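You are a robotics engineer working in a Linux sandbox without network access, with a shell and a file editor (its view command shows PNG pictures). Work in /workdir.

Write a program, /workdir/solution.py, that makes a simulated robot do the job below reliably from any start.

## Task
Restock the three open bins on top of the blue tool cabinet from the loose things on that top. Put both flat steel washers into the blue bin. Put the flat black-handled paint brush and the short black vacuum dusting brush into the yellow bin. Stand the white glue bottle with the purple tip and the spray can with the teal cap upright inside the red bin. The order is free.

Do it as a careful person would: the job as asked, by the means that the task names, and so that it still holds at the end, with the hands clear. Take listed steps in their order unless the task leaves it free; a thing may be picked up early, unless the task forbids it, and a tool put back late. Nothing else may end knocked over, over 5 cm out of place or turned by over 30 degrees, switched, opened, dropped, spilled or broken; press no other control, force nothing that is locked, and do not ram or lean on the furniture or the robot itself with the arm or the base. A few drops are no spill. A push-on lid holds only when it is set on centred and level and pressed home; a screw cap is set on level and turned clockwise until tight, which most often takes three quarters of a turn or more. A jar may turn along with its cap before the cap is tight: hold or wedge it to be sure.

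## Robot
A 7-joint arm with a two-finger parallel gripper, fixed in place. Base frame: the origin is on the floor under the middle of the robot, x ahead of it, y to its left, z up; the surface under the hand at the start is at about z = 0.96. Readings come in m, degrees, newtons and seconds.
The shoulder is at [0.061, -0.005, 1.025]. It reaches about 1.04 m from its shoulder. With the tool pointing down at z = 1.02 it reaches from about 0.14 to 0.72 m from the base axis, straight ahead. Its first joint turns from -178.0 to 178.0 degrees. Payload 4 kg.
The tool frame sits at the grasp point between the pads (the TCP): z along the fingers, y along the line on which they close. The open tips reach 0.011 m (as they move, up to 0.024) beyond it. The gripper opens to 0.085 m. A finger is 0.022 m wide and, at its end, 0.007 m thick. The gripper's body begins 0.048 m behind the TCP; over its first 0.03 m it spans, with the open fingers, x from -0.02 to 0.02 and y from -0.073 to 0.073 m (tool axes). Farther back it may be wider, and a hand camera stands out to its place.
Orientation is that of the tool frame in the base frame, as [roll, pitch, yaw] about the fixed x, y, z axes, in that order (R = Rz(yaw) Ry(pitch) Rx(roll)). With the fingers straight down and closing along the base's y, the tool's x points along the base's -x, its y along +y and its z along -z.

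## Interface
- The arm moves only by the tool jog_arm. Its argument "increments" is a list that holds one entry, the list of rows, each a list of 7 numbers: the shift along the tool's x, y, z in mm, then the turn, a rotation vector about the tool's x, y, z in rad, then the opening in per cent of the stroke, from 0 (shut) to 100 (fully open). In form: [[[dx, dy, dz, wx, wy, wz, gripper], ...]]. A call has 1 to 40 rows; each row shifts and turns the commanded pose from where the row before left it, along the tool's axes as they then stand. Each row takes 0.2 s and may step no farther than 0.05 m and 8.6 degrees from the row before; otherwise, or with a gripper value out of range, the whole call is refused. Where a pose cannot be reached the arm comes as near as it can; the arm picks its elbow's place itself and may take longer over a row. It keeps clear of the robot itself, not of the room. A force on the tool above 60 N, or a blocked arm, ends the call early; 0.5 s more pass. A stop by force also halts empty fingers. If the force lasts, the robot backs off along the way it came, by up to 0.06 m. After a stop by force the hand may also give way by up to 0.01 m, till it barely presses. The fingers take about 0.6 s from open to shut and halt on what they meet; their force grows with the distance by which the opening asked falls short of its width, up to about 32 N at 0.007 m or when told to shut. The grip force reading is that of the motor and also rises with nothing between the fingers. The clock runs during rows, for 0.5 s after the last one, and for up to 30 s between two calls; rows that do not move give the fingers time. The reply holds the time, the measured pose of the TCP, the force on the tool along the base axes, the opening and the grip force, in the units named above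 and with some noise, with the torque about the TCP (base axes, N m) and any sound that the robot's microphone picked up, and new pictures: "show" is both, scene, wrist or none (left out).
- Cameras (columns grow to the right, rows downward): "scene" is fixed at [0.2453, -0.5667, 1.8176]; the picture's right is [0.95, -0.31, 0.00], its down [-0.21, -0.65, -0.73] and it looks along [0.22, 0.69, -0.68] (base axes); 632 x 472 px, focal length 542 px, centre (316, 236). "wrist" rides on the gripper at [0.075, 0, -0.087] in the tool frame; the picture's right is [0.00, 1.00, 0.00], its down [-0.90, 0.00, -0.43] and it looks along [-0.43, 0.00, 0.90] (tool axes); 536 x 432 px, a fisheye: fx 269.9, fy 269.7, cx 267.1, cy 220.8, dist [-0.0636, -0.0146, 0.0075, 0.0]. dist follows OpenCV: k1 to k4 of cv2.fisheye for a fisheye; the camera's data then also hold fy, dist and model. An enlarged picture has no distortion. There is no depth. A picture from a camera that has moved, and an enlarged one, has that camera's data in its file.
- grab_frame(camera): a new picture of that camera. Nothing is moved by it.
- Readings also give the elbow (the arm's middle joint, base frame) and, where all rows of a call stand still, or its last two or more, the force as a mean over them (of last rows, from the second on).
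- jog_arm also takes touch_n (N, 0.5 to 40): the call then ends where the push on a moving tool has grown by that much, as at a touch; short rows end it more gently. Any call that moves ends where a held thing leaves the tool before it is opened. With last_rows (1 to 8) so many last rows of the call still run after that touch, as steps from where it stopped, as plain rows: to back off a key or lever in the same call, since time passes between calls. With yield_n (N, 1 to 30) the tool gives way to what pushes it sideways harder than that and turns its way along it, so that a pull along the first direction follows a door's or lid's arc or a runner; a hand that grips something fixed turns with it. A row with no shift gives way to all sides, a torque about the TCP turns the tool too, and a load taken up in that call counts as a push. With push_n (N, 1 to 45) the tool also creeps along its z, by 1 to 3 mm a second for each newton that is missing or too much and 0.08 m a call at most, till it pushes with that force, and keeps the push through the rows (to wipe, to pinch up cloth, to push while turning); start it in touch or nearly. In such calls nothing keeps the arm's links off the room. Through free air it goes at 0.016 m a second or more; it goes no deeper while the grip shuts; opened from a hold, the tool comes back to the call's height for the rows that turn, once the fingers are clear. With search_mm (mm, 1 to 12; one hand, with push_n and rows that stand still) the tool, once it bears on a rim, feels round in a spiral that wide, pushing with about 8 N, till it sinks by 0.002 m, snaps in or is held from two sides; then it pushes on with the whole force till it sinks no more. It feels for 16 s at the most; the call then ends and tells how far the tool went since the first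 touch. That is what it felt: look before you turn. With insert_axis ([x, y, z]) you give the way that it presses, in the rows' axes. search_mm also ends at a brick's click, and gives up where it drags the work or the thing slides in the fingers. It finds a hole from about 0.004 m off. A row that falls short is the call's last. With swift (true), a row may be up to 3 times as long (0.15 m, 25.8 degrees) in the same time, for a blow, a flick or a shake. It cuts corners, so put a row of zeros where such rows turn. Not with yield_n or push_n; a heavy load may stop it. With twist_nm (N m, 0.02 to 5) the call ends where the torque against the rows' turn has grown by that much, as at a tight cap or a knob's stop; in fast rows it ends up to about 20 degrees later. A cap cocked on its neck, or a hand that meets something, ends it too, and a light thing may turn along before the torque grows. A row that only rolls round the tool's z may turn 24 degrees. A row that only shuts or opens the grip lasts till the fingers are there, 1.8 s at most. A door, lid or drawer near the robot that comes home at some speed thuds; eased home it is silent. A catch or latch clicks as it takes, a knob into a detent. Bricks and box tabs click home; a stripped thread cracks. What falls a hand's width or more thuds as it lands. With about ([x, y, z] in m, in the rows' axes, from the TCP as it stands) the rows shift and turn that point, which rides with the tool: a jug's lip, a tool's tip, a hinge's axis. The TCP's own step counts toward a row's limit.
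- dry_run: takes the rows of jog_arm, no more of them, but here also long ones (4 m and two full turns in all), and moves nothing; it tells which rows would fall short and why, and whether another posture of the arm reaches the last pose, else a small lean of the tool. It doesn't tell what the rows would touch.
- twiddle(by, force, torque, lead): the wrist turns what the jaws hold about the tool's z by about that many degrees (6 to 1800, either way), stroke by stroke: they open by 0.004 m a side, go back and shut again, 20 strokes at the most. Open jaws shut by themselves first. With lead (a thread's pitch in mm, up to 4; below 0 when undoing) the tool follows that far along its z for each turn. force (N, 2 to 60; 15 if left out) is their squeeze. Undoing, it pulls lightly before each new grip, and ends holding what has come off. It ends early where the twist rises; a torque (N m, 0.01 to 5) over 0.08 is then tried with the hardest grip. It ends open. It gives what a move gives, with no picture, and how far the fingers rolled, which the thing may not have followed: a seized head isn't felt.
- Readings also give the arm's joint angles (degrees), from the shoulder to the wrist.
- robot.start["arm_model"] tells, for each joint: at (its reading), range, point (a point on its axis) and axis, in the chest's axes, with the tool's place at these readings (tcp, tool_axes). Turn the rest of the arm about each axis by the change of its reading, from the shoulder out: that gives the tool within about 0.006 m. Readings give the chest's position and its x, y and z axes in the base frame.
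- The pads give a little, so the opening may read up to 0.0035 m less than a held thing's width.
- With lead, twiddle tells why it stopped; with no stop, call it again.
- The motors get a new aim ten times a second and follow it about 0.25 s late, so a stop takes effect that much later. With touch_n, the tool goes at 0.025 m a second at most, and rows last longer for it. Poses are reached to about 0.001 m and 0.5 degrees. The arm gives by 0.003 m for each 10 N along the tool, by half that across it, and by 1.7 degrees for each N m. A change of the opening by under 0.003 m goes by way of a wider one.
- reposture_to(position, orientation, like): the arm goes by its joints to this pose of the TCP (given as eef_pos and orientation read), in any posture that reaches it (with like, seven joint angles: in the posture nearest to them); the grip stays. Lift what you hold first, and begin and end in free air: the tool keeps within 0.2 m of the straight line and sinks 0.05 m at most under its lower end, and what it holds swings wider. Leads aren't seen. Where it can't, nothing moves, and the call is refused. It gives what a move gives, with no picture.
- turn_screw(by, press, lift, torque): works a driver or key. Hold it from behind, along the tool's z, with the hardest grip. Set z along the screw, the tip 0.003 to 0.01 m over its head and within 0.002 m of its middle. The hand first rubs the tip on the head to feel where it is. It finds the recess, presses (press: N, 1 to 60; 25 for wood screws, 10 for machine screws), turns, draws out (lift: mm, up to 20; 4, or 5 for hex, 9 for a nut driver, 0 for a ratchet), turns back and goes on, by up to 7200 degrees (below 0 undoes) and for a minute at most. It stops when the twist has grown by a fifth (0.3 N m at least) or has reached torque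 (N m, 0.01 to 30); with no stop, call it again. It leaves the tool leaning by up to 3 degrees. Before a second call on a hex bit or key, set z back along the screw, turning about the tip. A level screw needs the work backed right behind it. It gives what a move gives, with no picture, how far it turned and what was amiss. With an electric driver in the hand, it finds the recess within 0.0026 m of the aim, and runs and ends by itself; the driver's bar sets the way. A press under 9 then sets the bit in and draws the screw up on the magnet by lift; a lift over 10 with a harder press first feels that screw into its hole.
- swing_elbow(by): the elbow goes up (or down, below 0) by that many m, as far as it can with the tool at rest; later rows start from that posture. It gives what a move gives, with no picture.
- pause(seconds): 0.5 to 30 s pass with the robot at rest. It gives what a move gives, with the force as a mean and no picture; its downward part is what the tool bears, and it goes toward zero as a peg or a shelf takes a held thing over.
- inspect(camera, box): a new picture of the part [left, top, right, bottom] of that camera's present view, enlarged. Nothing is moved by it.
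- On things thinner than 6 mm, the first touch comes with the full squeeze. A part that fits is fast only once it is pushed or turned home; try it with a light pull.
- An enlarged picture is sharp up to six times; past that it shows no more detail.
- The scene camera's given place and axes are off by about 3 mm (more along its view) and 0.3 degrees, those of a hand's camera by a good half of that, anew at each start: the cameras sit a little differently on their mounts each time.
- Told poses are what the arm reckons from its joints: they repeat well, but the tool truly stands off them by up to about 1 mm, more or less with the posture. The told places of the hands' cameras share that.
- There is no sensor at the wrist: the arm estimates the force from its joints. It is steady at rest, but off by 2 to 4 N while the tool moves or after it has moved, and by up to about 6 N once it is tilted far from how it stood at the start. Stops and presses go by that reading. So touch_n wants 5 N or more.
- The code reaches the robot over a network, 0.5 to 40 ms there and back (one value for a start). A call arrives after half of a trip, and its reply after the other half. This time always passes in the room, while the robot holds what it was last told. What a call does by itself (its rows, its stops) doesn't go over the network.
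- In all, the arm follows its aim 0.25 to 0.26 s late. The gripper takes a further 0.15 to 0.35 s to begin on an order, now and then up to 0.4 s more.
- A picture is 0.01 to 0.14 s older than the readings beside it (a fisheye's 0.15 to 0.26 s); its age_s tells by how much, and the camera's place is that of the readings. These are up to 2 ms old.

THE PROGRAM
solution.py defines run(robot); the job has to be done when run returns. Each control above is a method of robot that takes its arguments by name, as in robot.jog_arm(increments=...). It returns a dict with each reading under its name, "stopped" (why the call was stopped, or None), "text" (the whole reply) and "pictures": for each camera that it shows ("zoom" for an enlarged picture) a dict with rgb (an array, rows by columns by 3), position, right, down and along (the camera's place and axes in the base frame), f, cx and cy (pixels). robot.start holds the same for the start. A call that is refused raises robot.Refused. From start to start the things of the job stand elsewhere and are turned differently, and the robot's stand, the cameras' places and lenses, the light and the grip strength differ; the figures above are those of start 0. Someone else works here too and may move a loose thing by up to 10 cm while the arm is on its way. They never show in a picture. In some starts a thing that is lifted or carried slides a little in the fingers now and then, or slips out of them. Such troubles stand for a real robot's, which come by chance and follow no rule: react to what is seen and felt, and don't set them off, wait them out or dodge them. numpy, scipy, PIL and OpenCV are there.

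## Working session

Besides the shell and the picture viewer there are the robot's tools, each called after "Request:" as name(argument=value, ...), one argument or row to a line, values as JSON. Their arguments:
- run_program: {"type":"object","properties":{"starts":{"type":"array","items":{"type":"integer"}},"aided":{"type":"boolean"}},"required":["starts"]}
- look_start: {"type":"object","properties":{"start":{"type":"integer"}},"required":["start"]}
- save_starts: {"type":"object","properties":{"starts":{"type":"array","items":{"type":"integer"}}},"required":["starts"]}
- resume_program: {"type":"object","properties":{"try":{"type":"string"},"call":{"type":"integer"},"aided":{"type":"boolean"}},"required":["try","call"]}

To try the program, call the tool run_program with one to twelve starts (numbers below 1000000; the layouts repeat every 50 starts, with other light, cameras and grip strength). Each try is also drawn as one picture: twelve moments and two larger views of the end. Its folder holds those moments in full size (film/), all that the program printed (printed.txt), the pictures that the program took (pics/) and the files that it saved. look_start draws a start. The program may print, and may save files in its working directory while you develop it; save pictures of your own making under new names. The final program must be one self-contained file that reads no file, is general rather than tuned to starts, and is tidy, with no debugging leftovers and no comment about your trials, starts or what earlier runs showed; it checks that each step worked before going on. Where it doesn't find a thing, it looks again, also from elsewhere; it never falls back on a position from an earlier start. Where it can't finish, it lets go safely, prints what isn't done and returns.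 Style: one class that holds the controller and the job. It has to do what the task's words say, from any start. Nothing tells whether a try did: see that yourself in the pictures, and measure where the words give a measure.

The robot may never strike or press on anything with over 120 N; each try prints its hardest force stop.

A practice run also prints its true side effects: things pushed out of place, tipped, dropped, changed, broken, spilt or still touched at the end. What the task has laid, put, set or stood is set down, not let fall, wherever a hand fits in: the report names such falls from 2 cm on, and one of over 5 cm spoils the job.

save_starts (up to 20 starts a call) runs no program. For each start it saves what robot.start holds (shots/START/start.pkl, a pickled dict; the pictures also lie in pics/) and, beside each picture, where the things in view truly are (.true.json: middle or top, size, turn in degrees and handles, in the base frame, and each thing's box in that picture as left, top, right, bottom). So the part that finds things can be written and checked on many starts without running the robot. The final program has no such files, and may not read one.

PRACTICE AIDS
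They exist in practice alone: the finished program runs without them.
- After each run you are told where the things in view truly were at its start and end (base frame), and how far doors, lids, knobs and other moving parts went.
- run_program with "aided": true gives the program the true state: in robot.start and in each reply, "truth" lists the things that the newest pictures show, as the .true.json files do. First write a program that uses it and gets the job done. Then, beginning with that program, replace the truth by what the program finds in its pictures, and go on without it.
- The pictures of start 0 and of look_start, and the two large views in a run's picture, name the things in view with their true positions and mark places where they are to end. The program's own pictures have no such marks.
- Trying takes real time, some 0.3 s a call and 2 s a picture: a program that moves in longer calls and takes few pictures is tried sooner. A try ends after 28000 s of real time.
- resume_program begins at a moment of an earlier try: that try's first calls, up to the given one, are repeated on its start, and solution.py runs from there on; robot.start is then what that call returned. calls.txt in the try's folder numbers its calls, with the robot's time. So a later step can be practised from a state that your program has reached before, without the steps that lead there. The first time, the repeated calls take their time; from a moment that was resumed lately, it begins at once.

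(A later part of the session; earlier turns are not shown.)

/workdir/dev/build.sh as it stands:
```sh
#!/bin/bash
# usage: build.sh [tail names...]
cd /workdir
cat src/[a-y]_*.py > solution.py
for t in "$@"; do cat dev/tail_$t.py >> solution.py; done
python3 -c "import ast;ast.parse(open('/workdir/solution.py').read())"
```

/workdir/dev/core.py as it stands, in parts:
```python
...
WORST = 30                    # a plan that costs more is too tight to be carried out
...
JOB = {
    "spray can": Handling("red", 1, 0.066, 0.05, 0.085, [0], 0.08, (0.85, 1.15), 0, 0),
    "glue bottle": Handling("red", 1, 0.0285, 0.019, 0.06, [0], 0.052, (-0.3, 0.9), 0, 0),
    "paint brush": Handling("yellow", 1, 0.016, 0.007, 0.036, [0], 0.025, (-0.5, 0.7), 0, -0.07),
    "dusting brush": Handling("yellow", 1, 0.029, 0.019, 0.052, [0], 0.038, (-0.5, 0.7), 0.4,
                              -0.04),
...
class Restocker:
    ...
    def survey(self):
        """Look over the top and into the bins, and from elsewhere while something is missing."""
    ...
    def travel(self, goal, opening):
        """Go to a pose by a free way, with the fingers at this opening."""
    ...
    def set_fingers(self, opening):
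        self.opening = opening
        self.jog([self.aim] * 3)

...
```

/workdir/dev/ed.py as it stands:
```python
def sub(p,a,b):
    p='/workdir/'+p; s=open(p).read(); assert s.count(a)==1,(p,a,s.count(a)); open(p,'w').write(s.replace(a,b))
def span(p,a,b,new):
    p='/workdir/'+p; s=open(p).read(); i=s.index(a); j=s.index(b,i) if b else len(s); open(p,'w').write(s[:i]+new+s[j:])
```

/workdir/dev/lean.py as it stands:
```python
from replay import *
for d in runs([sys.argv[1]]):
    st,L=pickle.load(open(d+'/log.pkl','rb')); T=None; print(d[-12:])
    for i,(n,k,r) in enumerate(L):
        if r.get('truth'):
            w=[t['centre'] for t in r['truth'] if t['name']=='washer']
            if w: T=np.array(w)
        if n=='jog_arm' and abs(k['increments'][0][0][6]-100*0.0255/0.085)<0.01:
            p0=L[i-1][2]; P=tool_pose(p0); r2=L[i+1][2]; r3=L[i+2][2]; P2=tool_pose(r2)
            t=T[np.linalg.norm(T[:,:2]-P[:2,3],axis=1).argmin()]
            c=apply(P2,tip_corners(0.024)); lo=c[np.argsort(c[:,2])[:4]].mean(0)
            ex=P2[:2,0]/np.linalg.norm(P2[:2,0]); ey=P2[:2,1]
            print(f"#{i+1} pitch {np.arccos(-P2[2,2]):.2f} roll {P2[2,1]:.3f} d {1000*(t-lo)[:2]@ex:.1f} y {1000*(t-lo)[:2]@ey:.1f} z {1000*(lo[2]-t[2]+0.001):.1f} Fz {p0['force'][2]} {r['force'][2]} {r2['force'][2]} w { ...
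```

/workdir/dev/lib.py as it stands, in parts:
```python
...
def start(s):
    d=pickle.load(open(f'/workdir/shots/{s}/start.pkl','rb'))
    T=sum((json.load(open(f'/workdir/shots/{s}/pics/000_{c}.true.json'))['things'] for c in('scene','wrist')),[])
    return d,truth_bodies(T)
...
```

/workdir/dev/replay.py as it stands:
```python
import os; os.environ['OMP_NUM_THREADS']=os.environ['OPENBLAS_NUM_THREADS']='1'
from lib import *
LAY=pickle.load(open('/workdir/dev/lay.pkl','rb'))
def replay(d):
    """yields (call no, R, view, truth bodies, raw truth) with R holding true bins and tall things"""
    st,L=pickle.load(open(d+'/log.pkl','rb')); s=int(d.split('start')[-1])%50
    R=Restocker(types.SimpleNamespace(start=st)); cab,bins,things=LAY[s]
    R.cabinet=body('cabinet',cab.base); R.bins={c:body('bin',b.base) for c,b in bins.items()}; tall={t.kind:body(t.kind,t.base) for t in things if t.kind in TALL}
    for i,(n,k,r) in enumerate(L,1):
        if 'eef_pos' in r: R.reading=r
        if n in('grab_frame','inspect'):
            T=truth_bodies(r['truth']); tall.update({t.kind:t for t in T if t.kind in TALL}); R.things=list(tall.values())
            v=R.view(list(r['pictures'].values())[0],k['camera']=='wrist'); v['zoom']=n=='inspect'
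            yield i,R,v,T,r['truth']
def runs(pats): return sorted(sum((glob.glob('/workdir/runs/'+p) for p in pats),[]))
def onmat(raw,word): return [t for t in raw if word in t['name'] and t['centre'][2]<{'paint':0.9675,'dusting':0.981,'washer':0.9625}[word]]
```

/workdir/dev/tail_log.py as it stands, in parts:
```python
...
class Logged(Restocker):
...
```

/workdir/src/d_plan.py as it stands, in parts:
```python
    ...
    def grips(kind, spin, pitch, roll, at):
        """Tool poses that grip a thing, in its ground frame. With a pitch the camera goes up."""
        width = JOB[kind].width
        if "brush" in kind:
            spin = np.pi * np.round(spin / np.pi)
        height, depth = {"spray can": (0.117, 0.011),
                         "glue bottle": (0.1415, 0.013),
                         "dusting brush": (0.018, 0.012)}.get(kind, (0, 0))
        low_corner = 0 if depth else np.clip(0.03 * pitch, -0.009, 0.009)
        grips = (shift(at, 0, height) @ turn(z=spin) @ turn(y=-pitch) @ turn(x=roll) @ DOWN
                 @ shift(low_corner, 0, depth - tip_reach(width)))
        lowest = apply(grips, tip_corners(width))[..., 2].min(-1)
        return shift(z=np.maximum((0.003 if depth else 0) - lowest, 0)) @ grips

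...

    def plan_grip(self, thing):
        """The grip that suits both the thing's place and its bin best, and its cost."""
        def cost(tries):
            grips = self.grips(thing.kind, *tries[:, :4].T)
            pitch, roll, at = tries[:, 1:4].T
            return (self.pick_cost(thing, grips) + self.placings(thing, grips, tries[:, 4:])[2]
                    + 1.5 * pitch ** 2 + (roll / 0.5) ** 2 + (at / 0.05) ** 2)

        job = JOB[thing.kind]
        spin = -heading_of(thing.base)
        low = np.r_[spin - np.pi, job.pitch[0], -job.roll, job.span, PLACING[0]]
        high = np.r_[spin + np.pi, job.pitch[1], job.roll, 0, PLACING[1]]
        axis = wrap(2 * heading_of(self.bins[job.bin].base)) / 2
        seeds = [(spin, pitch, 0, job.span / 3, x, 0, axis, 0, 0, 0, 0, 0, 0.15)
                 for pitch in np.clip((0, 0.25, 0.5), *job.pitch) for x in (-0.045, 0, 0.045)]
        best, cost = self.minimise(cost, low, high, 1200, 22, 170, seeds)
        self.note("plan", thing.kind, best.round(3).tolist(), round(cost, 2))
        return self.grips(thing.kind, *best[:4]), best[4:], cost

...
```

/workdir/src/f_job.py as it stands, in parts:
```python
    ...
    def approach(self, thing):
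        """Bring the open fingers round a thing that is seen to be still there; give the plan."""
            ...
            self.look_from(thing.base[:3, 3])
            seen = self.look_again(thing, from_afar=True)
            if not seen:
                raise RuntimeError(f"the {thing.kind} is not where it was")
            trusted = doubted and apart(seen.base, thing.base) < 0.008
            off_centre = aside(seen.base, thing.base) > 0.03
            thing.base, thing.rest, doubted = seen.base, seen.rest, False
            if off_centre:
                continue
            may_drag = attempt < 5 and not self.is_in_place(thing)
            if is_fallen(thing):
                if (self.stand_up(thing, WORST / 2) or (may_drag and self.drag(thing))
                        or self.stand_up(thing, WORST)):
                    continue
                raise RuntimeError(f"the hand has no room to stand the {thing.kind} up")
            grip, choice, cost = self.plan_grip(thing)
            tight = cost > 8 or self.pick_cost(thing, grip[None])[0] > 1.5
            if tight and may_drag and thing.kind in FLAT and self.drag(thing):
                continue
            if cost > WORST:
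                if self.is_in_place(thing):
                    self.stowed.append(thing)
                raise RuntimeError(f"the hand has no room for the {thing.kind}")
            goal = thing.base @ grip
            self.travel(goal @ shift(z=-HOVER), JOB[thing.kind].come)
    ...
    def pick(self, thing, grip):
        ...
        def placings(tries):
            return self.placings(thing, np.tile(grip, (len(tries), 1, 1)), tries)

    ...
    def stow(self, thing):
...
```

View /workdir/dev/v.png

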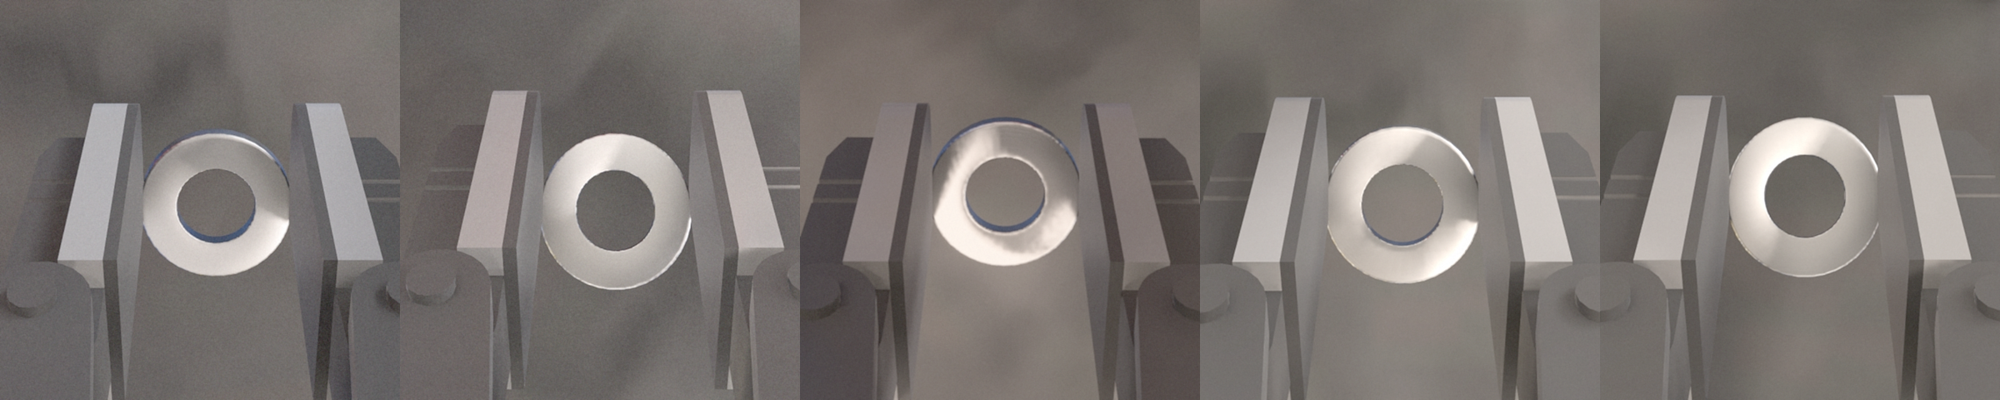

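```bash
cd /workdir; python3 - <<'E'
import sys
sys.path.insert(0,'dev')
from ed import *
sub('src/d_plan.py',"np.clip(0.03 * pitch, -0.009, 0.009)","np.clip(0.05 * pitch, -0.0105, 0.0105)")
sub('src/d_plan.py','''    def plan_grip(self, thing):
        """The grip that suits both the thing's place and its bin best, and its cost."""''','''    def plan_grip(self, thing, pitches):
        """The grip, within a range of pitches, that best suits both a thing's place and its bin."""''')
sub('src/d_plan.py',"spin - np.pi, job.pitch[0], -job.roll","spin - np.pi, pitches[0], -job.roll")
sub('src/d_plan.py',"spin + np.pi, job.pitch[1], job.roll","spin + np.pi, pitches[1], job.roll")
sub('src/d_plan.py',"np.clip((0, 0.25, 0.5), *job.pitch)","np.clip((0, 0.25, 0.5), *pitches)")
sub('src/f_job.py',"grip, choice, cost = self.plan_grip(thing)\n","grip, choice, cost = self.plan_grip(thing, JOB[thing.kind].pitch)\n")
sub('src/f_job.py',"""                continue
            if cost > WORST:
""","""                continue
            if cost > WORST and thing.kind == "washer":     # the pads' corners hold it less surely
                grip, choice, cost = self.plan_grip(thing, (0, 0.65))
            if cost > WORST:
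""")
E
cat > dev/tail_inbin.py <<'E'


class Dev(Logged):
    def run(s):
        s.survey(); rng=np.random.default_rng(int(s.robot.start['pictures']['scene']['rgb'].sum()))
        try:
            for k in ('spray can','glue bottle','paint brush','dusting brush'): s.stow([t for t in s.things if t.kind==k][0])
            for _ in range(2):
                th=[t for t in s.things if t.kind=='washer'][0]
                grip,ch=s.approach(th); s.pick(th,grip)
                (gate,),_,_=s.placings(th,grip[None],ch[None])
                s.travel(gate,s.opening); s.held=None; s.set_fingers(0.03)
        except RuntimeError as e: print('preamble',e)
        Logged.run(s)
E
dev/build.sh log inbin
```

```text
(no output)
```

Request:
run_program(
  starts=[217,214,223,218,215,224],
  aided=true,
)

```text
start 217: the program ran to its end; ended at 516 s after 417 calls; force stops 0; side effects: washer was dropped, not set down; washer was let fall 17 cm into its place; picture: runs/040_start217/film.png
truly, at the start (base frame, m): washer middle [0.446, -0.037, 0.961], turned -160.0 degrees; parts bin middle [0.707, 0.08, 1.022], turned -90.0 degrees; washer middle [0.432, -0.097, 0.961], turned -124.0 degrees; black-handled paint brush middle [0.422, 0.171, 0.966], turned -174.0 degrees; parts bin middle [0.707, 0.3, 1.022], turned -90.0 degrees; black dusting brush attachment middle [0.508, 0.302, 0.979], turned -87.0 degrees; glue bottle middle [0.541, 0.091, 1.047], turned 77.0 degrees; parts bin top [0.672, -0.123, 0.964], turned 105.0 degrees; contact cleaner can middle [0.437, -0.208, 1.041], turned 59.0 degrees; lid middle [0.437, -0.208, 1.113], turned 59.0 degrees; parts bin middle [0.672, -0.123, 1.022], turned 105.0 degrees
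truly, at the end (base frame, m): washer middle [0.8, 0.14, 0.965], turned 13.0 degrees; parts bin middle [0.71, 0.083, 1.022], turned -90.0 degrees; washer middle [0.756, 0.095, 0.965], turned 22.0 degrees; black-handled paint brush middle [0.717, 0.317, 0.97], turned -78.0 degrees; parts bin middle [0.707, 0.3, 1.022], turned -90.0 degrees; black dusting brush attachment middle [0.668, 0.322, 0.993], turned -61.0 degrees; glue bottle middle [0.619, -0.122, 1.051], turned 18.0 degrees; parts bin top [0.672, -0.123, 0.964], turned 105.0 degrees; contact cleaner can middle [0.72, -0.112, 1.045], turned 128.0 degrees; lid middle [0.72, -0.112, 1.117], turned 128.0 degrees; parts bin middle [0.672, -0.123, 1.022], turned 105.0 degrees; top tool cabinet drawer middle [0.508, 0.08, 0.841], slid to 0.0 (shut 0.0, open 0.375); toothbrush middle [0.705, 0.258, 0.972], turned 0.0 degrees
truly, parts that move: top tool cabinet drawer slides from 0 (shut) to 375 (open) mm: 0 at the start, 0 to 0 on the way, 0 at the end
preamble the washer slipped out of the fingers
Looking again: the washer slipped out of the fingers.
Looking again: the washer slipped out of the fingers.
Looking again: a washer is not to be seen.
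Looking again: the hand has no room for the washer.

start 214: the program ran to its end; ended at 543 s after 362 calls; force stops 0; side effects: washer was dropped, not set down; washer was dropped, not set down; washer was let fall 12 cm into its place; washer was let fall 11 cm into its place; picture: runs/040_start214/film.png
truly, at the start (base frame, m): washer middle [0.405, 0.1, 0.961], turned -92.0 degrees; parts bin middle [0.657, 0.03, 1.022], turned -90.0 degrees; washer middle [0.42, 0.045, 0.961], turned 92.0 degrees; black-handled paint brush middle [0.498, 0.042, 0.966], turned -178.0 degrees; parts bin middle [0.657, 0.25, 1.022], turned -90.0 degrees; black dusting brush attachment middle [0.458, 0.252, 0.979], turned -87.0 degrees; glue bottle middle [0.484, -0.115, 1.047], turned -12.0 degrees; parts bin top [0.657, -0.19, 0.964], turned -90.0 degrees; contact cleaner can middle [0.447, -0.251, 1.041], turned -13.0 degrees; lid middle [0.447, -0.251, 1.113], turned -13.0 degrees; parts bin middle [0.657, -0.19, 1.022], turned -90.0 degrees
truly, at the end (base frame, m): washer middle [0.673, 0.059, 0.965], turned -21.0 degrees; parts bin middle [0.673, 0.034, 1.022], turned -89.0 degrees; washer middle [0.658, 0.004, 0.965], turned -75.0 degrees; black-handled paint brush middle [0.642, 0.248, 0.97], turned -88.0 degrees; parts bin middle [0.657, 0.25, 1.022], turned -90.0 degrees; black dusting brush attachment middle [0.618, 0.267, 0.991], turned -59.0 degrees; glue bottle middle [0.599, -0.175, 1.051], turned 40.0 degrees; contact cleaner can middle [0.702, -0.193, 1.045], turned -21.0 degrees; lid middle [0.702, -0.193, 1.117], turned -21.0 degrees; top tool cabinet drawer middle [0.458, 0.03, 0.841], slid to 0.0 (shut 0.0, open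 0.375); parts bin middle [0.657, -0.19, 1.022], turned -90.0 degrees
truly, parts that move: top tool cabinet drawer slides from 0 (shut) to 375 (open) mm: 0 at the start, 0 to 0 on the way, 0 at the end; second tool cabinet drawer slides from 0 (shut) to 375 (open) mm: 0 at the start, 0 to 0 on the way, 0 at the end; third tool cabinet drawer slides from 0 (shut) to 375 (open) mm: 0 at the start, 0 to 0 on the way, 0 at the end
Looking again: the washer slipped out of the fingers.
Looking again: the grip on the washer failed.

start 223: the program ran to its end; ended at 642 s after 478 calls; force stops 0; side effects: none; picture: runs/040_start223/film.png
truly, at the start (base frame, m): washer middle [0.53, -0.002, 0.961], turned 111.0 degrees; parts bin middle [0.757, 0.08, 1.022], turned -90.0 degrees; washer middle [0.601, 0.064, 0.961], turned 49.0 degrees; black-handled paint brush middle [0.57, 0.174, 0.966], turned -158.0 degrees; parts bin middle [0.757, 0.3, 1.022], turned -90.0 degrees; black dusting brush attachment middle [0.558, 0.302, 0.979], turned -87.0 degrees; glue bottle middle [0.474, -0.082, 1.047], turned 76.0 degrees; parts bin top [0.754, -0.166, 0.964], turned 97.0 degrees; contact cleaner can middle [0.576, -0.139, 1.041], turned 170.0 degrees
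truly, at the end (base frame, m): washer middle [0.782, 0.096, 0.965], turned 89.0 degrees; parts bin middle [0.757, 0.08, 1.022], turned -90.0 degrees; washer middle [0.712, 0.071, 0.965], turned 9.0 degrees; black-handled paint brush middle [0.745, 0.317, 0.97], turned -111.0 degrees; parts bin middle [0.757, 0.299, 1.022], turned -90.0 degrees; black dusting brush attachment middle [0.757, 0.319, 1.0], turned -57.0 degrees; glue bottle middle [0.706, -0.156, 1.051], turned 152.0 degrees; parts bin top [0.754, -0.166, 0.964], turned 97.0 degrees; contact cleaner can middle [0.806, -0.162, 1.045], turned 137.0 degrees; lid middle [0.806, -0.162, 1.117], turned 137.0 degrees; top tool cabinet drawer middle [0.558, 0.08, 0.841], slid to 0.0 (shut 0.0, open 0.375); parts bin middle [0.754, -0.166, 1.022], turned 97.0 degrees
truly, parts that move: top tool cabinet drawer slides from 0 (shut) to 375 (open) mm: 0 at the start, 0 to 0 on the way, 0 at the end
preamble the fingers do not get round the glue bottle
Looking again: the fingers do not get round the glue bottle.
Looking again: the fingers do not get round the glue bottle.

start 218: the program ran to its end; ended at 405 s after 255 calls; force stops 0; side effects: washer was dropped, not set down; washer was let fall 14 cm into its place; picture: runs/040_start218/film.png
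truly, at the start (base frame, m): washer middle [0.472, 0.126, 0.961], turned -127.0 degrees; parts bin middle [0.707, 0.03, 1.022], turned -90.0 degrees; washer middle [0.436, 0.088, 0.961], turned 128.0 degrees; black-handled paint brush middle [0.541, 0.091, 0.966], turned -175.0 degrees; parts bin middle [0.707, 0.25, 1.022], turned -90.0 degrees; black dusting brush attachment middle [0.508, 0.252, 0.979], turned -87.0 degrees; glue bottle middle [0.424, -0.021, 1.047], turned 111.0 degrees; parts bin top [0.665, -0.165, 0.964], turned 88.0 degrees; contact cleaner can middle [0.464, -0.259, 1.041], turned 56.0 degrees
truly, at the end (base frame, m): washer middle [0.67, 0.055, 0.965], turned 92.0 degrees; parts bin middle [0.707, 0.034, 1.022], turned -90.0 degrees; washer middle [0.709, 0.009, 0.965], turned -132.0 degrees; black-handled paint brush middle [0.686, 0.259, 0.97], turned -69.0 degrees; parts bin middle [0.707, 0.25, 1.022], turned -90.0 degrees; black dusting brush attachment middle [0.733, 0.248, 0.989], turned -65.0 degrees; glue bottle middle [0.612, -0.147, 1.051], turned 98.0 degrees; parts bin top [0.665, -0.165, 0.964], turned 88.0 degrees; contact cleaner can middle [0.714, -0.166, 1.045], turned 38.0 degrees; lid middle [0.714, -0.166, 1.117], turned 38.0 degrees; parts bin middle [0.665, -0.165, 1.022], turned 88.0 degrees; top tool cabinet drawer middle [0.508, 0.03, 0.841], slid to 0.0 (shut 0.0, open 0.375)
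truly, parts that move: top tool cabinet drawer slides from 0 (shut) to 375 (open) mm: 0 at the start, 0 to 0 on the way, 0 at the end; second tool cabinet drawer slides from 0 (shut) to 375 (open) mm: 0 at the start, 0 to 0 on the way, 0 at the end; third tool cabinet drawer slides from 0 (shut) to 375 (open) mm: 0 at the start, 0 to 0 on the way, 0 at the end

start 215: the program ran to its end; ended at 806 s after 659 calls; force stops 0; side effects: washer was dropped, not set down; washer was let fall 14 cm into its place; picture: runs/040_start215/film.png
truly, at the start (base frame, m): washer middle [0.474, 0.038, 0.961], turned -23.0 degrees; parts bin middle [0.741, 0.029, 1.022], turned 4.0 degrees; washer middle [0.621, -0.083, 0.961], turned 14.0 degrees; black-handled paint brush middle [0.592, 0.036, 0.966], turned 180.0 degrees; parts bin middle [0.757, 0.25, 1.022], turned -90.0 degrees; black dusting brush attachment middle [0.558, 0.252, 0.979], turned -87.0 degrees; glue bottle middle [0.57, -0.126, 1.047], turned 174.0 degrees; contact cleaner can middle [0.568, -0.215, 1.041], turned -122.0 degrees; lid middle [0.568, -0.215, 1.113], turned -122.0 degrees
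truly, at the end (base frame, m): washer middle [0.782, -0.039, 0.965], turned -88.0 degrees; parts bin middle [0.752, 0.024, 1.022], turned 1.0 degrees; washer middle [0.763, 0.049, 0.965], turned -61.0 degrees; black-handled paint brush middle [0.76, 0.274, 0.97], turned 106.0 degrees; parts bin middle [0.757, 0.25, 1.022], turned -90.0 degrees; black dusting brush attachment middle [0.795, 0.25, 0.985], turned -42.0 degrees; glue bottle middle [0.708, -0.178, 1.051], turned -177.0 degrees; contact cleaner can middle [0.803, -0.188, 1.045], turned -170.0 degrees; lid middle [0.803, -0.188, 1.117], turned -170.0 degrees; top tool cabinet drawer middle [0.558, 0.03, 0.841], slid to 0.0 (shut 0.0, open 0.375); toothbrush middle [0.755, 0.208, 0.972], turned 0.0 degrees; parts bin middle [0.757, -0.19, 1.022], turned -90.0 degrees
truly, parts that move: top tool cabinet drawer slides from 0 (shut) to 375 (open) mm: 0 at the start, 0 to 0 on the way, 0 at the end
Looking again: the washer slipped out of the fingers.
Looking again: the grip on the washer failed.
Looking again: the washer slipped out of the fingers.
Looking again: the grip on the washer failed.
Looking again: the washer slipped out of the fingers.
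Looking again: the washer slipped out of the fingers.
Looking again: the grip on the washer failed.
Looking again: the grip on the washer failed.
Looking again: the washer slipped out of the fingers.

start 224: the program ran to its end; ended at 434 s after 325 calls; force stops 0; side effects: none; picture: runs/040_start224/film.png
truly, at the start (base frame, m): washer middle [0.423, 0.159, 0.961], turned 139.0 degrees; parts bin middle [0.707, -0.02, 1.022], turned -90.0 degrees; washer middle [0.417, 0.087, 0.961], turned -11.0 degrees; black-handled paint brush middle [0.581, 0.1, 0.966], turned -90.0 degrees; parts bin middle [0.707, 0.2, 1.022], turned -90.0 degrees; black dusting brush attachment middle [0.508, 0.202, 0.979], turned -87.0 degrees; glue bottle middle [0.474, 0.022, 1.047], turned -104.0 degrees; parts bin top [0.677, -0.197, 0.964], turned -90.0 degrees; contact cleaner can middle [0.469, -0.307, 1.041], turned 112.0 degrees; lid middle [0.469, -0.307, 1.113], turned 112.0 degrees; parts bin middle [0.677, -0.197, 1.022], turned -90.0 degrees
truly, at the end (base frame, m): washer middle [0.737, 0.009, 0.965], turned 89.0 degrees; parts bin middle [0.707, -0.02, 1.022], turned -90.0 degrees; washer middle [0.659, -0.017, 0.965], turned 99.0 degrees; black-handled paint brush middle [0.693, 0.202, 0.97], turned -89.0 degrees; parts bin middle [0.707, 0.2, 1.022], turned -90.0 degrees; black dusting brush attachment middle [0.688, 0.221, 0.994], turned -56.0 degrees; glue bottle middle [0.626, -0.182, 1.051], turned -74.0 degrees; parts bin top [0.677, -0.197, 0.964], turned -90.0 degrees; contact cleaner can middle [0.723, -0.194, 1.045], turned 121.0 degrees; lid middle [0.723, -0.194, 1.117], turned 121.0 degrees; parts bin middle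 [0.677, -0.197, 1.022], turned -90.0 degrees; top tool cabinet drawer middle [0.508, -0.02, 0.841], slid to 0.0 (shut 0.0, open 0.375)
truly, parts that move: top tool cabinet drawer slides from 0 (shut) to 375 (open) mm: 0 at the start, 0 to 0 on the way, 0 at the end; second tool cabinet drawer slides from 0 (shut) to 375 (open) mm: 0 at the start, 0 to 0 on the way, 0 at the end
preamble the paint brush slipped out of the fingers
Looking again: the washer slipped out of the fingers.
Looking again: the washer slipped out of the fingers.
```

```bash
cd /workdir; python3 dev/lean.py '040_*' | cut -c1-170; for r in 218 214; do echo == $r; awk '/plan washer/{c++} c>=2' runs/040_start$r/notes.txt | grep -E "plan|ADD wash|again|TROUBLE|placing|BIN blue|DOUBT|drag" | cut -c1-190; done
```

```text
040_start214
#176 pitch nan roll 0.000 d 13.0 y 1.7 z -0.1 Fz 2.7 5.1 5.1 w 0.0255 0.0239 f 10.3 -> 0.0239 10.5 
#193 pitch 0.00 roll 0.000 d -10.2 y -0.5 z -0.3 Fz 2.2 3.1 3.3 w 0.0248 0.0239 f 11.2 -> 0.0239 11.3 
#238 pitch 0.39 roll -0.002 d -3.2 y -1.0 z -0.2 Fz 3.1 4.7 4.8 w 0.0244 0.0232 f 7.1 -> 0.0205 0.1 stopped in row 3:
#282 pitch 0.37 roll -0.008 d -3.3 y -0.6 z -0.0 Fz 6.4 7.3 2.7 w 0.0265 0.0221 f 1.0 -> 0.038 0.4 
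#326 pitch 0.38 roll 0.000 d -1.1 y 0.1 z -0.0 Fz 6.9 9.8 9.3 w 0.0253 0.0237 f 9.4 -> 0.0237 9.0 
#350 pitch 0.31 roll 0.002 d 3.0 y 0.3 z -0.2 Fz 2.0 4.2 4.0 w 0.0244 0.0232 f 7.0 -> 0.0232 7.1 
040_start215
#163 pitch 0.00 roll -0.000 d -13.2 y 0.8 z 0.4 Fz 2.1 3.3 3.0 w 0.0255 0.0235 f 6.7 -> 0.0235 6.1 
#180 pitch 0.00 roll -0.000 d 12.4 y -0.5 z 0.3 Fz 1.0 4.3 5.0 w 0.026 0.0235 f 6.1 -> 0.0235 5.8 
#225 pitch 0.41 roll 0.002 d 1.0 y -1.0 z 0.4 Fz 1.5 2.7 2.3 w 0.0252 0.0235 f 6.6 -> 0.0188 0.0 stopped in row 4:
#268 pitch 0.42 roll 0.002 d 1.7 y 0.0 z 0.5 Fz 1.4 3.1 4.5 w 0.0263 0.0235 f 5.4 -> 0.0232 5.1 
#299 pitch 0.46 roll -0.000 d -36.1 y -49.6 z 0.2 Fz 5.7 5.7 5.4 w 0.0252 0.0224 f 1.9 -> 0.0384 0.1 
#343 pitch 0.51 roll 0.005 d 2.9 y 0.1 z 0.4 Fz 2.7 3.7 3.9 w 0.0244 0.0232 f 2.6 -> 0.0216 0.1 stopped in row 3:
#386 pitch 0.53 roll 0.008 d 2.0 y -0.6 z 2.6 Fz 1.5 5.0 5.3 w 0.0255 0.0216 f 0.4 -> 0.0384 0.0 
#430 pitch 0.53 roll 0.008 d 2.1 y -0.4 z 0.2 Fz 5.9 7.3 8.0 w 0.0252 0.0232 f 4.0 -> 0.0364 0.0 stopped in row 4:
#473 pitch 0.57 roll 0.001 d 2.7 y -0.9 z 0.1 Fz 6.5 7.7 7.8 w 0.0244 0.0232 f 4.3 -> 0.0204 0.1 stopped in row 4:
#516 pitch 0.59 roll 0.004 d 3.3 y -0.4 z 0.2 Fz 6.2 6.2 7.2 w 0.0263 0.0224 f 3.1 -> 0.0375 0.0 
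#560 pitch 0.56 roll 0.003 d 4.7 y 1.4 z 0.3 Fz 6.1 6.8 6.4 w 0.0263 0.0224 f 1.7 -> 0.0381 0.1 
#604 pitch 0.58 roll 0.004 d 3.3 y 0.5 z 0.4 Fz 2.5 3.8 3.3 w 0.026 0.0232 f 4.1 -> 0.012 0.1 stopped in row 4:
#647 pitch 0.64 roll 0.003 d 1.0 y 0.3 z 0.4 Fz 4.7 7.7 6.6 w 0.0252 0.0232 f 5.1 -> 0.0232 5.1 
040_start217
#150 pitch 0.00 roll 0.002 d -1.5 y 14.6 z -0.0 Fz 4.6 5.0 5.5 w 0.0259 0.0232 f 7.7 -> 0.0232 6.9 
#167 pitch 0.00 roll 0.002 d 8.7 y -0.9 z 0.1 Fz 4.8 6.7 6.9 w 0.0257 0.0232 f 4.1 -> 0.0232 4.8 
#218 pitch 0.00 roll 0.002 d -0.3 y 13.4 z 0.1 Fz 4.3 6.8 5.5 w 0.0257 0.0232 f 5.0 -> 0.0232 5.2 
#269 pitch 0.00 roll 0.003 d -0.5 y 14.3 z -0.0 Fz 4.3 7.4 6.5 w 0.0259 0.0232 f 6.7 -> 0.0232 6.7 
#345 pitch 0.38 roll -0.000 d -0.4 y -0.8 z 0.1 Fz 4.5 6.4 6.7 w 0.0257 0.0235 f 4.9 -> 0.0235 5.7 
040_start218
#154 pitch 0.00 roll -0.000 d -10.2 y 0.2 z 0.2 Fz 2.8 5.6 5.5 w 0.0239 0.0232 f 5.2 -> 0.0232 5.6 
#171 pitch 0.00 roll -0.000 d -9.9 y 1.1 z 0.1 Fz 3.0 6.1 6.2 w 0.026 0.0239 f 7.0 -> 0.0239 6.5 
#219 pitch 0.44 roll -0.003 d -1.9 y 0.6 z 0.2 Fz 5.1 6.2 6.5 w 0.0255 0.0232 f 4.4 -> 0.0232 4.2 
#243 pitch 0.39 roll -0.002 d -2.6 y 0.8 z 0.4 Fz 1.2 2.7 2.7 w 0.0232 0.0232 f 3.6 -> 0.0232 3.5 
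040_start223
#438 pitch 0.00 roll 0.002 d -0.8 y 15.7 z -0.1 Fz 3.2 5.5 4.5 w 0.0265 0.0238 f 5.4 -> 0.0238 5.3 
#466 pitch 0.00 roll -0.000 d 10.5 y 0.7 z 0.1 Fz 4.6 5.3 5.6 w 0.0261 0.0238 f 6.0 -> 0.0238 5.8 
040_start224
#202 pitch 0.00 roll -0.002 d -9.5 y -0.2 z -0.6 Fz 3.7 4.9 4.7 w 0.026 0.0232 f 9.1 -> 0.0232 9.4 
#246 pitch 0.01 roll 0.005 d 4.5 y 8.0 z -0.5 Fz 4.5 4.7 5.0 w 0.0256 0.024 f 9.3 -> 0.0208 0.0 stopped in row 4:
#289 pitch 0.00 roll 0.002 d -3.4 y 14.3 z -0.8 Fz 3.5 4.6 4.6 w 0.0256 0.0232 f 9.6 -> 0.0232 9.7 
#313 pitch 0.00 roll 0.000 d 11.2 y 0.4 z -0.5 Fz 4.4 5.8 5.5 w 0.0248 0.024 f 14.4 -> 0.024 14.6 
== 218
    [48] plan washer [-2.124, 0.0, 0.0, 0.0, 0.03, 0.01, 0.653, 0.121, 0.119, 0.0, -0.006, -0.004, 0.236] 0.22
    [48] again washer [0.471, 0.125, 0.96] 0.003
    [48] again washer [0.472, 0.124, 0.96] 0.002
    [51] BIN blue [0.708, 0.029] 0.29
    [51] ADD washer [0.742, 0.035, 0.964] 0.29
    [51] ADD washer [0.705, 0.002, 0.964] 0.29
    [51] again washer [0.742, 0.035, 0.964] 0.0
    [53] plan washer [-2.433, 0.0, 0.0, 0.0, 0.033, 0.018, 0.777, 0.151, 0.168, 0.006, -0.024, -0.012, 0.232] 443.27
    [56] plan washer [0.179, 0.431, 0.0, 0.0, -0.053, -0.006, 0.56, -0.225, -0.307, 0.002, -0.071, 0.005, 0.329] 9.15
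    [56] again washer [0.742, 0.037, 0.964] 0.002
    [56] again washer [0.743, 0.037, 0.964] 0.002
    [57] placing [-0.037, 0.037, 1.412, 0.004, -0.103, 0.001, -0.007, 0.009, 0.207] [0.304]
    [57] BIN blue [0.709, 0.032] 0.547
    [57] ADD washer [0.671, 0.052, 0.964] 0.547
    [58] again washer [0.705, 0.005, 0.964] 0.001
    [59] plan washer [-1.155, 0.0, 0.0, 0.0, 0.026, -0.001, -0.805, 0.114, -0.095, 0.005, -0.028, 0.009, 0.22] 168.07
    [61] plan washer [-0.905, 0.383, 0.0, 0.0, 0.012, -0.022, -0.671, 0.005, -0.01, 0.002, -0.033, 0.014, 0.339] 0.63
    [61] again washer [0.704, 0.005, 0.964] 0.001
    [62] again washer [0.704, 0.005, 0.964] 0.001
    [62] placing [0.008, -0.028, -0.732, 0.011, -0.046, 0.0, -0.02, 0.005, 0.213] [0.119]
    [62] BIN blue [0.708, 0.033] 0.3
    [62] ADD washer [0.711, 0.007, 0.964] 0.3
== 214
    [64] plan washer [0.04, 0.0, 0.0, 0.0, 0.028, 0.035, 1.317, 0.018, 0.056, 0.0, -0.0, -0.018, 0.122] 0.21
    [64] again washer [0.404, 0.099, 0.96] 0.001
    [64] again washer [0.404, 0.098, 0.96] 0.001
    [67] BIN blue [0.656, 0.028] -0.044
    [68] ADD washer [0.688, -0.005, 0.964] -0.044
    [68] ADD washer [0.686, 0.044, 0.964] -0.044
    [68] again washer [0.688, -0.005, 0.964] 0.0
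    [70] plan washer [-1.845, 0.0, 0.0, 0.0, -0.029, 0.038, 1.119, 0.137, 0.218, 0.002, -0.053, -0.04, 0.219] 105.22
    [72] plan washer [-1.146, 0.381, 0.0, 0.0, -0.028, 0.018, 0.749, -0.024, -0.037, 0.006, -0.049, 0.023, 0.266] 1.19
    [73] again washer [0.687, -0.003, 0.964] 0.002
    [73] again washer [0.687, -0.003, 0.964] 0.003
    [73] TROUBLE the washer slipped out of the fingers
    [75] BIN blue [0.661, 0.029] 0.475
    [75] ADD washer [0.684, -0.003, 0.964] 0.475
    [75] ADD washer [0.69, 0.045, 0.964] 0.475
    [76] again washer [0.684, -0.003, 0.964] 0.0
    [79] plan washer [-1.794, 0.0, 0.0, 0.0, -0.035, 0.032, 1.311, 0.004, 0.031, 0.0, 0.0, 0.005, 0.099] 95.81
    [81] plan washer [-1.144, 0.37, 0.0, 0.0, -0.03, 0.012, 0.683, -0.023, -0.085, 0.004, -0.051, 0.031, 0.201] 0.89
    [82] again washer [0.683, -0.001, 0.964] 0.002
    [82] again washer [0.683, -0.001, 0.964] 0.003
    [82] TROUBLE the grip on the washer failed
    [84] BIN blue [0.667, 0.032] 1.415
    [84] ADD washer [0.683, -0.002, 0.964] 1.415
    [84] ADD washer [0.698, 0.048, 0.964] 1.415
    [84] again washer [0.683, -0.002, 0.964] 0.0
    [87] plan washer [-1.346, 0.0, 0.0, 0.0, -0.03, -0.001, 0.618, 0.049, -0.015, 0.002, 0.03, -0.015, 0.128] 93.25
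    [89] plan washer [-1.2, 0.378, 0.0, 0.0, -0.004, -0.04, -1.123, 0.003, 0.001, 0.001, -0.031, 0.001, 0.0] 0.82
    [89] again washer [0.682, 0.0, 0.964] 0.002
    [89] again washer [0.682, 0.0, 0.964] 0.003
    [90] placing [-0.006, -0.034, -0.872, -0.003, -0.0, 0.0, -0.013, 0.005, 0.015] [0.083]
    [90] BIN blue [0.671, 0.033] 1.291
    [90] ADD washer [0.657, 0.002, 0.964] 1.291
    [90] again washer [0.702, 0.049, 0.964] 0.001
    [93] plan washer [-2.261, 0.0, 0.0, 0.0, 0.013, 0.018, 0.793, 0.165, 0.193, 0.003, -0.017, 0.016, 0.408] 163.11
    [95] plan washer [0.754, 0.302, 0.0, 0.0, 0.019, 0.035, 0.896, 0.08, 0.095, 0.003, -0.035, -0.008, 0.324] 0.81
    [95] again washer [0.703, 0.051, 0.964] 0.002
    [96] again washer [0.703, 0.051, 0.964] 0.002
    [96] placing [0.006, 0.03, 0.866, 0.081, 0.053, 0.001, -0.023, 0.003, 0.212] [0.192]
    [96] BIN blue [0.671, 0.032] 1.549
    [96] ADD washer [0.673, 0.057, 0.964] 1.549/workdir/dev/lean.py:13: RuntimeWarning: invalid value encountered in arccos
  print(f"#{i+1} pitch {np.arccos(-P2[2,2]):.2f} roll {P2[2,1]:.3f} d {1000*(t-lo)[:2]@ex:.1f} y {1000*(t-lo)[:2]@ey:.1f} z {1000*(lo[2]-t[2]+0.001):.1f} Fz {p0['force'][2]} {r['force'][2]} {r2['force'][2]} w {r['gripper_width']} {r2['gripper_width']} f {r2['finger_force']} -> {r3['gripper_width']} {r3['finger_force']} {(r3['stopped'] or '')[:17]}")
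```

```bash
cd /workdir; awk '/plan glue/{c++} c>=1&&c<=3' runs/040_start223/notes.txt | cut -c1-250 | head -60; grep "plan glue" runs/040_start223/notes.txt | cut -c1-160 | tail -22
```

```text
    [24] plan glue bottle [-0.604, 0.516, 0.0, 0.0, 0.048, -0.014, -0.161, 0.315, 0.226, 0.011, -0.055, 0.035, 0.266] 0.4
    [24] way [0.0, 0.0, 0.0, 0.0, 0.0, 0.0, 0.0, 0.0] 0.0
#78 jog_arm 4  t 98.9 [0.4424, -0.0753, 1.1631] [-180.0, -29.5, -8.0] F [1.2, 1.4, 3.0] w 0.0601 0.1 q [12, -12, 20, 102, 5, 60, -1]  
#79 grab_frame {'camera': 'wrist'}
#80 grab_frame {'camera': 'scene'}
    [24] round glue bottle 0.186 0.172 0.441 0.001
    [24] round spray can 0.129 0.111 0.349 0.004
    [24] tall glue bottle 0.438
    [24] again glue bottle [0.477, -0.081, 0.96] 0.001
#81 jog_arm 14 {'touch_n': 8} t 102.6 [0.4717, -0.0793, 1.1166] [-179.9, -29.5, -8.0] F [1.9, 3.3, 1.5] w 0.0601 0.1 q [12, -7, 22, 107, 2, 50, 1]  
#82 grab_frame {'camera': 'wrist'}
#83 grab_frame {'camera': 'scene'}
    [25] round glue bottle 0.37 0.347 0.886 0.022
    [25] round spray can 0.124 0.101 0.348 0.004
    [25] tall glue bottle 0.903
    [25] lying glue bottle 0.387
    [25] again glue bottle [0.437, -0.056, 0.96] 0.125
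    [25] DOUBT glue bottle
#84 jog_arm 6  t 104.7 [0.4421, -0.0754, 1.1636] [-179.9, -29.5, -8.0] F [1.1, 3.3, 0.8] w 0.0601 0.0 q [12, -12, 19, 102, 4, 60, -1]  
    [25] way [0.0, 0.0, 0.0, 0.0, 0.0, 0.0, 0.0, 0.0] 0.0
#85 jog_arm 4  t 106.1 [0.4468, -0.074, 1.2194] [179.9, -25.1, -11.0] F [0.2, 2.8, -0.7] w 0.085 0.0 q [12, -7, 19, 86, 4, 75, -4]  
#86 grab_frame {'camera': 'wrist'}
#87 grab_frame {'camera': 'scene'}
    [25] round glue bottle 0.183 0.192 0.569 0.013
    [25] round spray can 0.129 0.105 0.351 0.003
    [25] tall glue bottle 0.562
    [25] lying glue bottle 0.589
    [25] again glue bottle [0.47, -0.092, 0.96] 0.014
    [28] plan glue bottle [-0.811, 0.515, 0.0, 0.0, 0.048, -0.014, -0.158, -0.303, -0.585, 0.008, -0.033, 0.016, 0.176] 0.4
    [28] way [0.0, 0.0, 0.0, 0.0, 0.0, 0.0, 0.0, 0.0] 0.0
#88 jog_arm 4  t 110.7 [0.4372, -0.0798, 1.1634] [-179.8, -29.7, -20.2] F [3.4, 2.5, 2.5] w 0.0601 0.1 q [12, -12, 15, 102, 13, 61, -21]  
#89 grab_frame {'camera': 'wrist'}
#90 grab_frame {'camera': 'scene'}
    [28] round glue bottle 0.218 0.173 0.464 0.013
    [28] round spray can 0.128 0.108 0.349 0.004
    [28] tall glue bottle 0.444
    [28] again glue bottle [0.477, -0.081, 0.96] 0.013
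    [28] DOUBT glue bottle
#91 jog_arm 2  t 111.9 [0.4373, -0.0799, 1.1633] [-179.8, -29.6, -20.2] F [3.9, 2.1, 1.6] w 0.0601 0.0 q [12, -12, 15, 102, 13, 61, -21]  
    [28] way [0.0, 0.0, 0.0, 0.0, 0.0, 0.0, 0.0, 0.0] 0.0
#92 jog_arm 6  t 113.7 [0.5403, -0.1484, 1.2186] [179.9, -25.2, -17.3] F [2.0, 3.2, 1.1] w 0.085 0.1 q [5, 8, 28, 72, -6, 76, 4]  
#93 grab_frame {'camera': 'wrist'}
#94 inspect {'camera': 'wrist', 'box': [125, 64, 392, 331]}
    [28] way [0.0, 0.0, 0.0, 0.0, 0.0, 0.0, 0.0, 0.0] 0.0
#95 jog_arm 5  t 115.3 [0.5381, -0.0368, 1.2195] [179.9, -25.3, -4.4] F [2.0, 2.6, 0.6] w 0.085 0.0 q [13, 5, 20, 75, -3, 75, 2]  
#96 grab_frame {'camera': 'wrist'}
#97 inspect {'camera': 'wrist', 'box': [131, 63, 398, 329]}
    [28] way [0.0, 0.0, 0.0, 0.0, 0.0, 0.0, 0.0, 0.0] 0.0
#98 jog_arm 5  t 117.0 [0.5382, 0.0718, 1.2194] [179.9, -25.2, 8.6] F [1.4, 1.5, 1.3] w 0.085 0.1 q [20, 6, 14, 74, -2, 75, 2]  
#99 grab_frame {'camera': 'wrist'}
#100 inspect {'camera': 'wrist', 'box': [135, 63, 402, 330]}
    [29] way [0.0, 0.0, 0.0, 0.0, 0.0, 0.0, 0.0, 0.0] 0.0
#101 jog_arm 5  t 118.7 [0.5397, 0.1837, 1.219] [179.9, -25.3, 20.9] F [1.5, 0.4, 1.7] w 0.085 0.1 q [26, 10, 8, 69, -2, 76, 1]  
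#102 grab_frame {'camera': 'wrist'}
#103 inspect {'camera': 'wrist', 'box': [141, 65, 407, 332]}
    [29] way [0.0, 0.0, 0.0, 0.0, 0.0, 0.0, 0.0, 0.0] 0.0
#104 jog_arm 5  t 120.3 [0.5418, 0.2938, 1.22] [-179.7, -25.3, 31.2] F [1.6, 1.7, -0.6] w 0.085 0.0 q [35, 17, 6, 59, -3, 78, 2]  
#105 grab_frame {'camera': 'wrist'}
#106 inspect {'camera': 'wrist', 'box': [145, 66, 411, 333]}
#107 grab_frame {'camera': 'scene'}
    [24] plan glue bottle [-0.604, 0.516, 0.0, 0.0, 0.048, -0.014, -0.161, 0.315, 0.226, 0.011, -0.055, 0.035, 0.266] 0.4
    [28] plan glue bottle [-0.811, 0.515, 0.0, 0.0, 0.048, -0.014, -0.158, -0.303, -0.585, 0.008, -0.033, 0.016, 0.176] 0.4
    [43] plan glue bottle [-0.108, 0.514, 0.0, 0.0, 0.048, -0.014, -0.173, 0.065, 0.006, 0.002, -0.029, -0.033, 0.128] 0.4
    [47] plan glue bottle [0.622, 0.514, 0.0, 0.0, 0.048, -0.014, -0.181, 0.05, 0.453, 0.006, -0.093, 0.059, 0.49] 0.4
    [52] plan glue bottle [0.245, 0.513, 0.0, 0.0, 0.048, -0.014, -0.193, 0.176, -0.255, 0.002, -0.016, 0.035, 0.038] 0.4
    [55] plan glue bottle [-0.093, 0.519, 0.0, 0.0, 0.048, -0.009, -0.163, -0.065, 0.076, 0.004, -0.04, -0.06, 0.0] 0.41
    [60] plan glue bottle [-1.155, 0.515, 0.0, 0.0, 0.048, -0.014, -0.17, -0.306, 0.1, 0.0, -0.017, 0.008, 0.149] 0.4
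    [63] plan glue bottle [-1.214, 0.518, 0.0, 0.0, 0.048, -0.009, -0.175, -0.243, -0.208, 0.003, -0.004, -0.024, 0.498] 0.41
    [81] plan glue bottle [-1.203, 0.513, 0.0, 0.0, 0.048, -0.014, -0.172, 0.169, 0.352, 0.008, -0.055, 0.019, 0.352] 0.4
    [88] plan glue bottle [-0.456, 0.513, 0.0, 0.0, 0.048, -0.014, -0.164, 0.599, 0.578, 0.013, -0.027, -0.078, 0.17] 0.4
    [93] plan glue bottle [-0.019, 0.514, 0.0, 0.0, 0.048, -0.014, -0.158, -0.11, -0.427, 0.013, -0.053, 0.002, 0.368] 0.4
    [96] plan glue bottle [-0.728, 0.514, 0.0, 0.0, 0.048, -0.014, -0.171, 0.054, 0.453, 0.015, -0.118, -0.06, 0.083] 0.4
    [112] plan glue bottle [0.314, 0.515, 0.0, 0.0, 0.048, -0.014, -0.153, 0.191, -0.019, 0.001, -0.0, 0.025, 0.124] 0.4
    [116] plan glue bottle [-0.756, 0.514, 0.0, 0.0, 0.048, -0.014, -0.173, 0.404, 0.078, 0.005, 0.04, -0.08, 0.155] 0.4
    [120] plan glue bottle [-0.004, 0.516, 0.0, 0.0, 0.048, -0.014, -0.142, -0.325, -0.114, 0.002, -0.036, 0.064, 0.31] 0.4
    [124] plan glue bottle [-0.081, 0.515, 0.0, 0.0, 0.048, -0.014, -0.158, -0.088, -0.05, 0.004, 0.034, 0.006, 0.296] 0.4
    [128] plan glue bottle [-1.202, 0.514, 0.0, 0.0, 0.048, -0.014, -0.19, 0.422, 0.247, 0.006, -0.015, -0.042, 0.325] 0.4
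    [132] plan glue bottle [-1.484, 0.515, 0.0, 0.0, 0.048, -0.014, -0.161, 0.119, -0.098, 0.005, -0.008, 0.017, 0.41] 0.4
```

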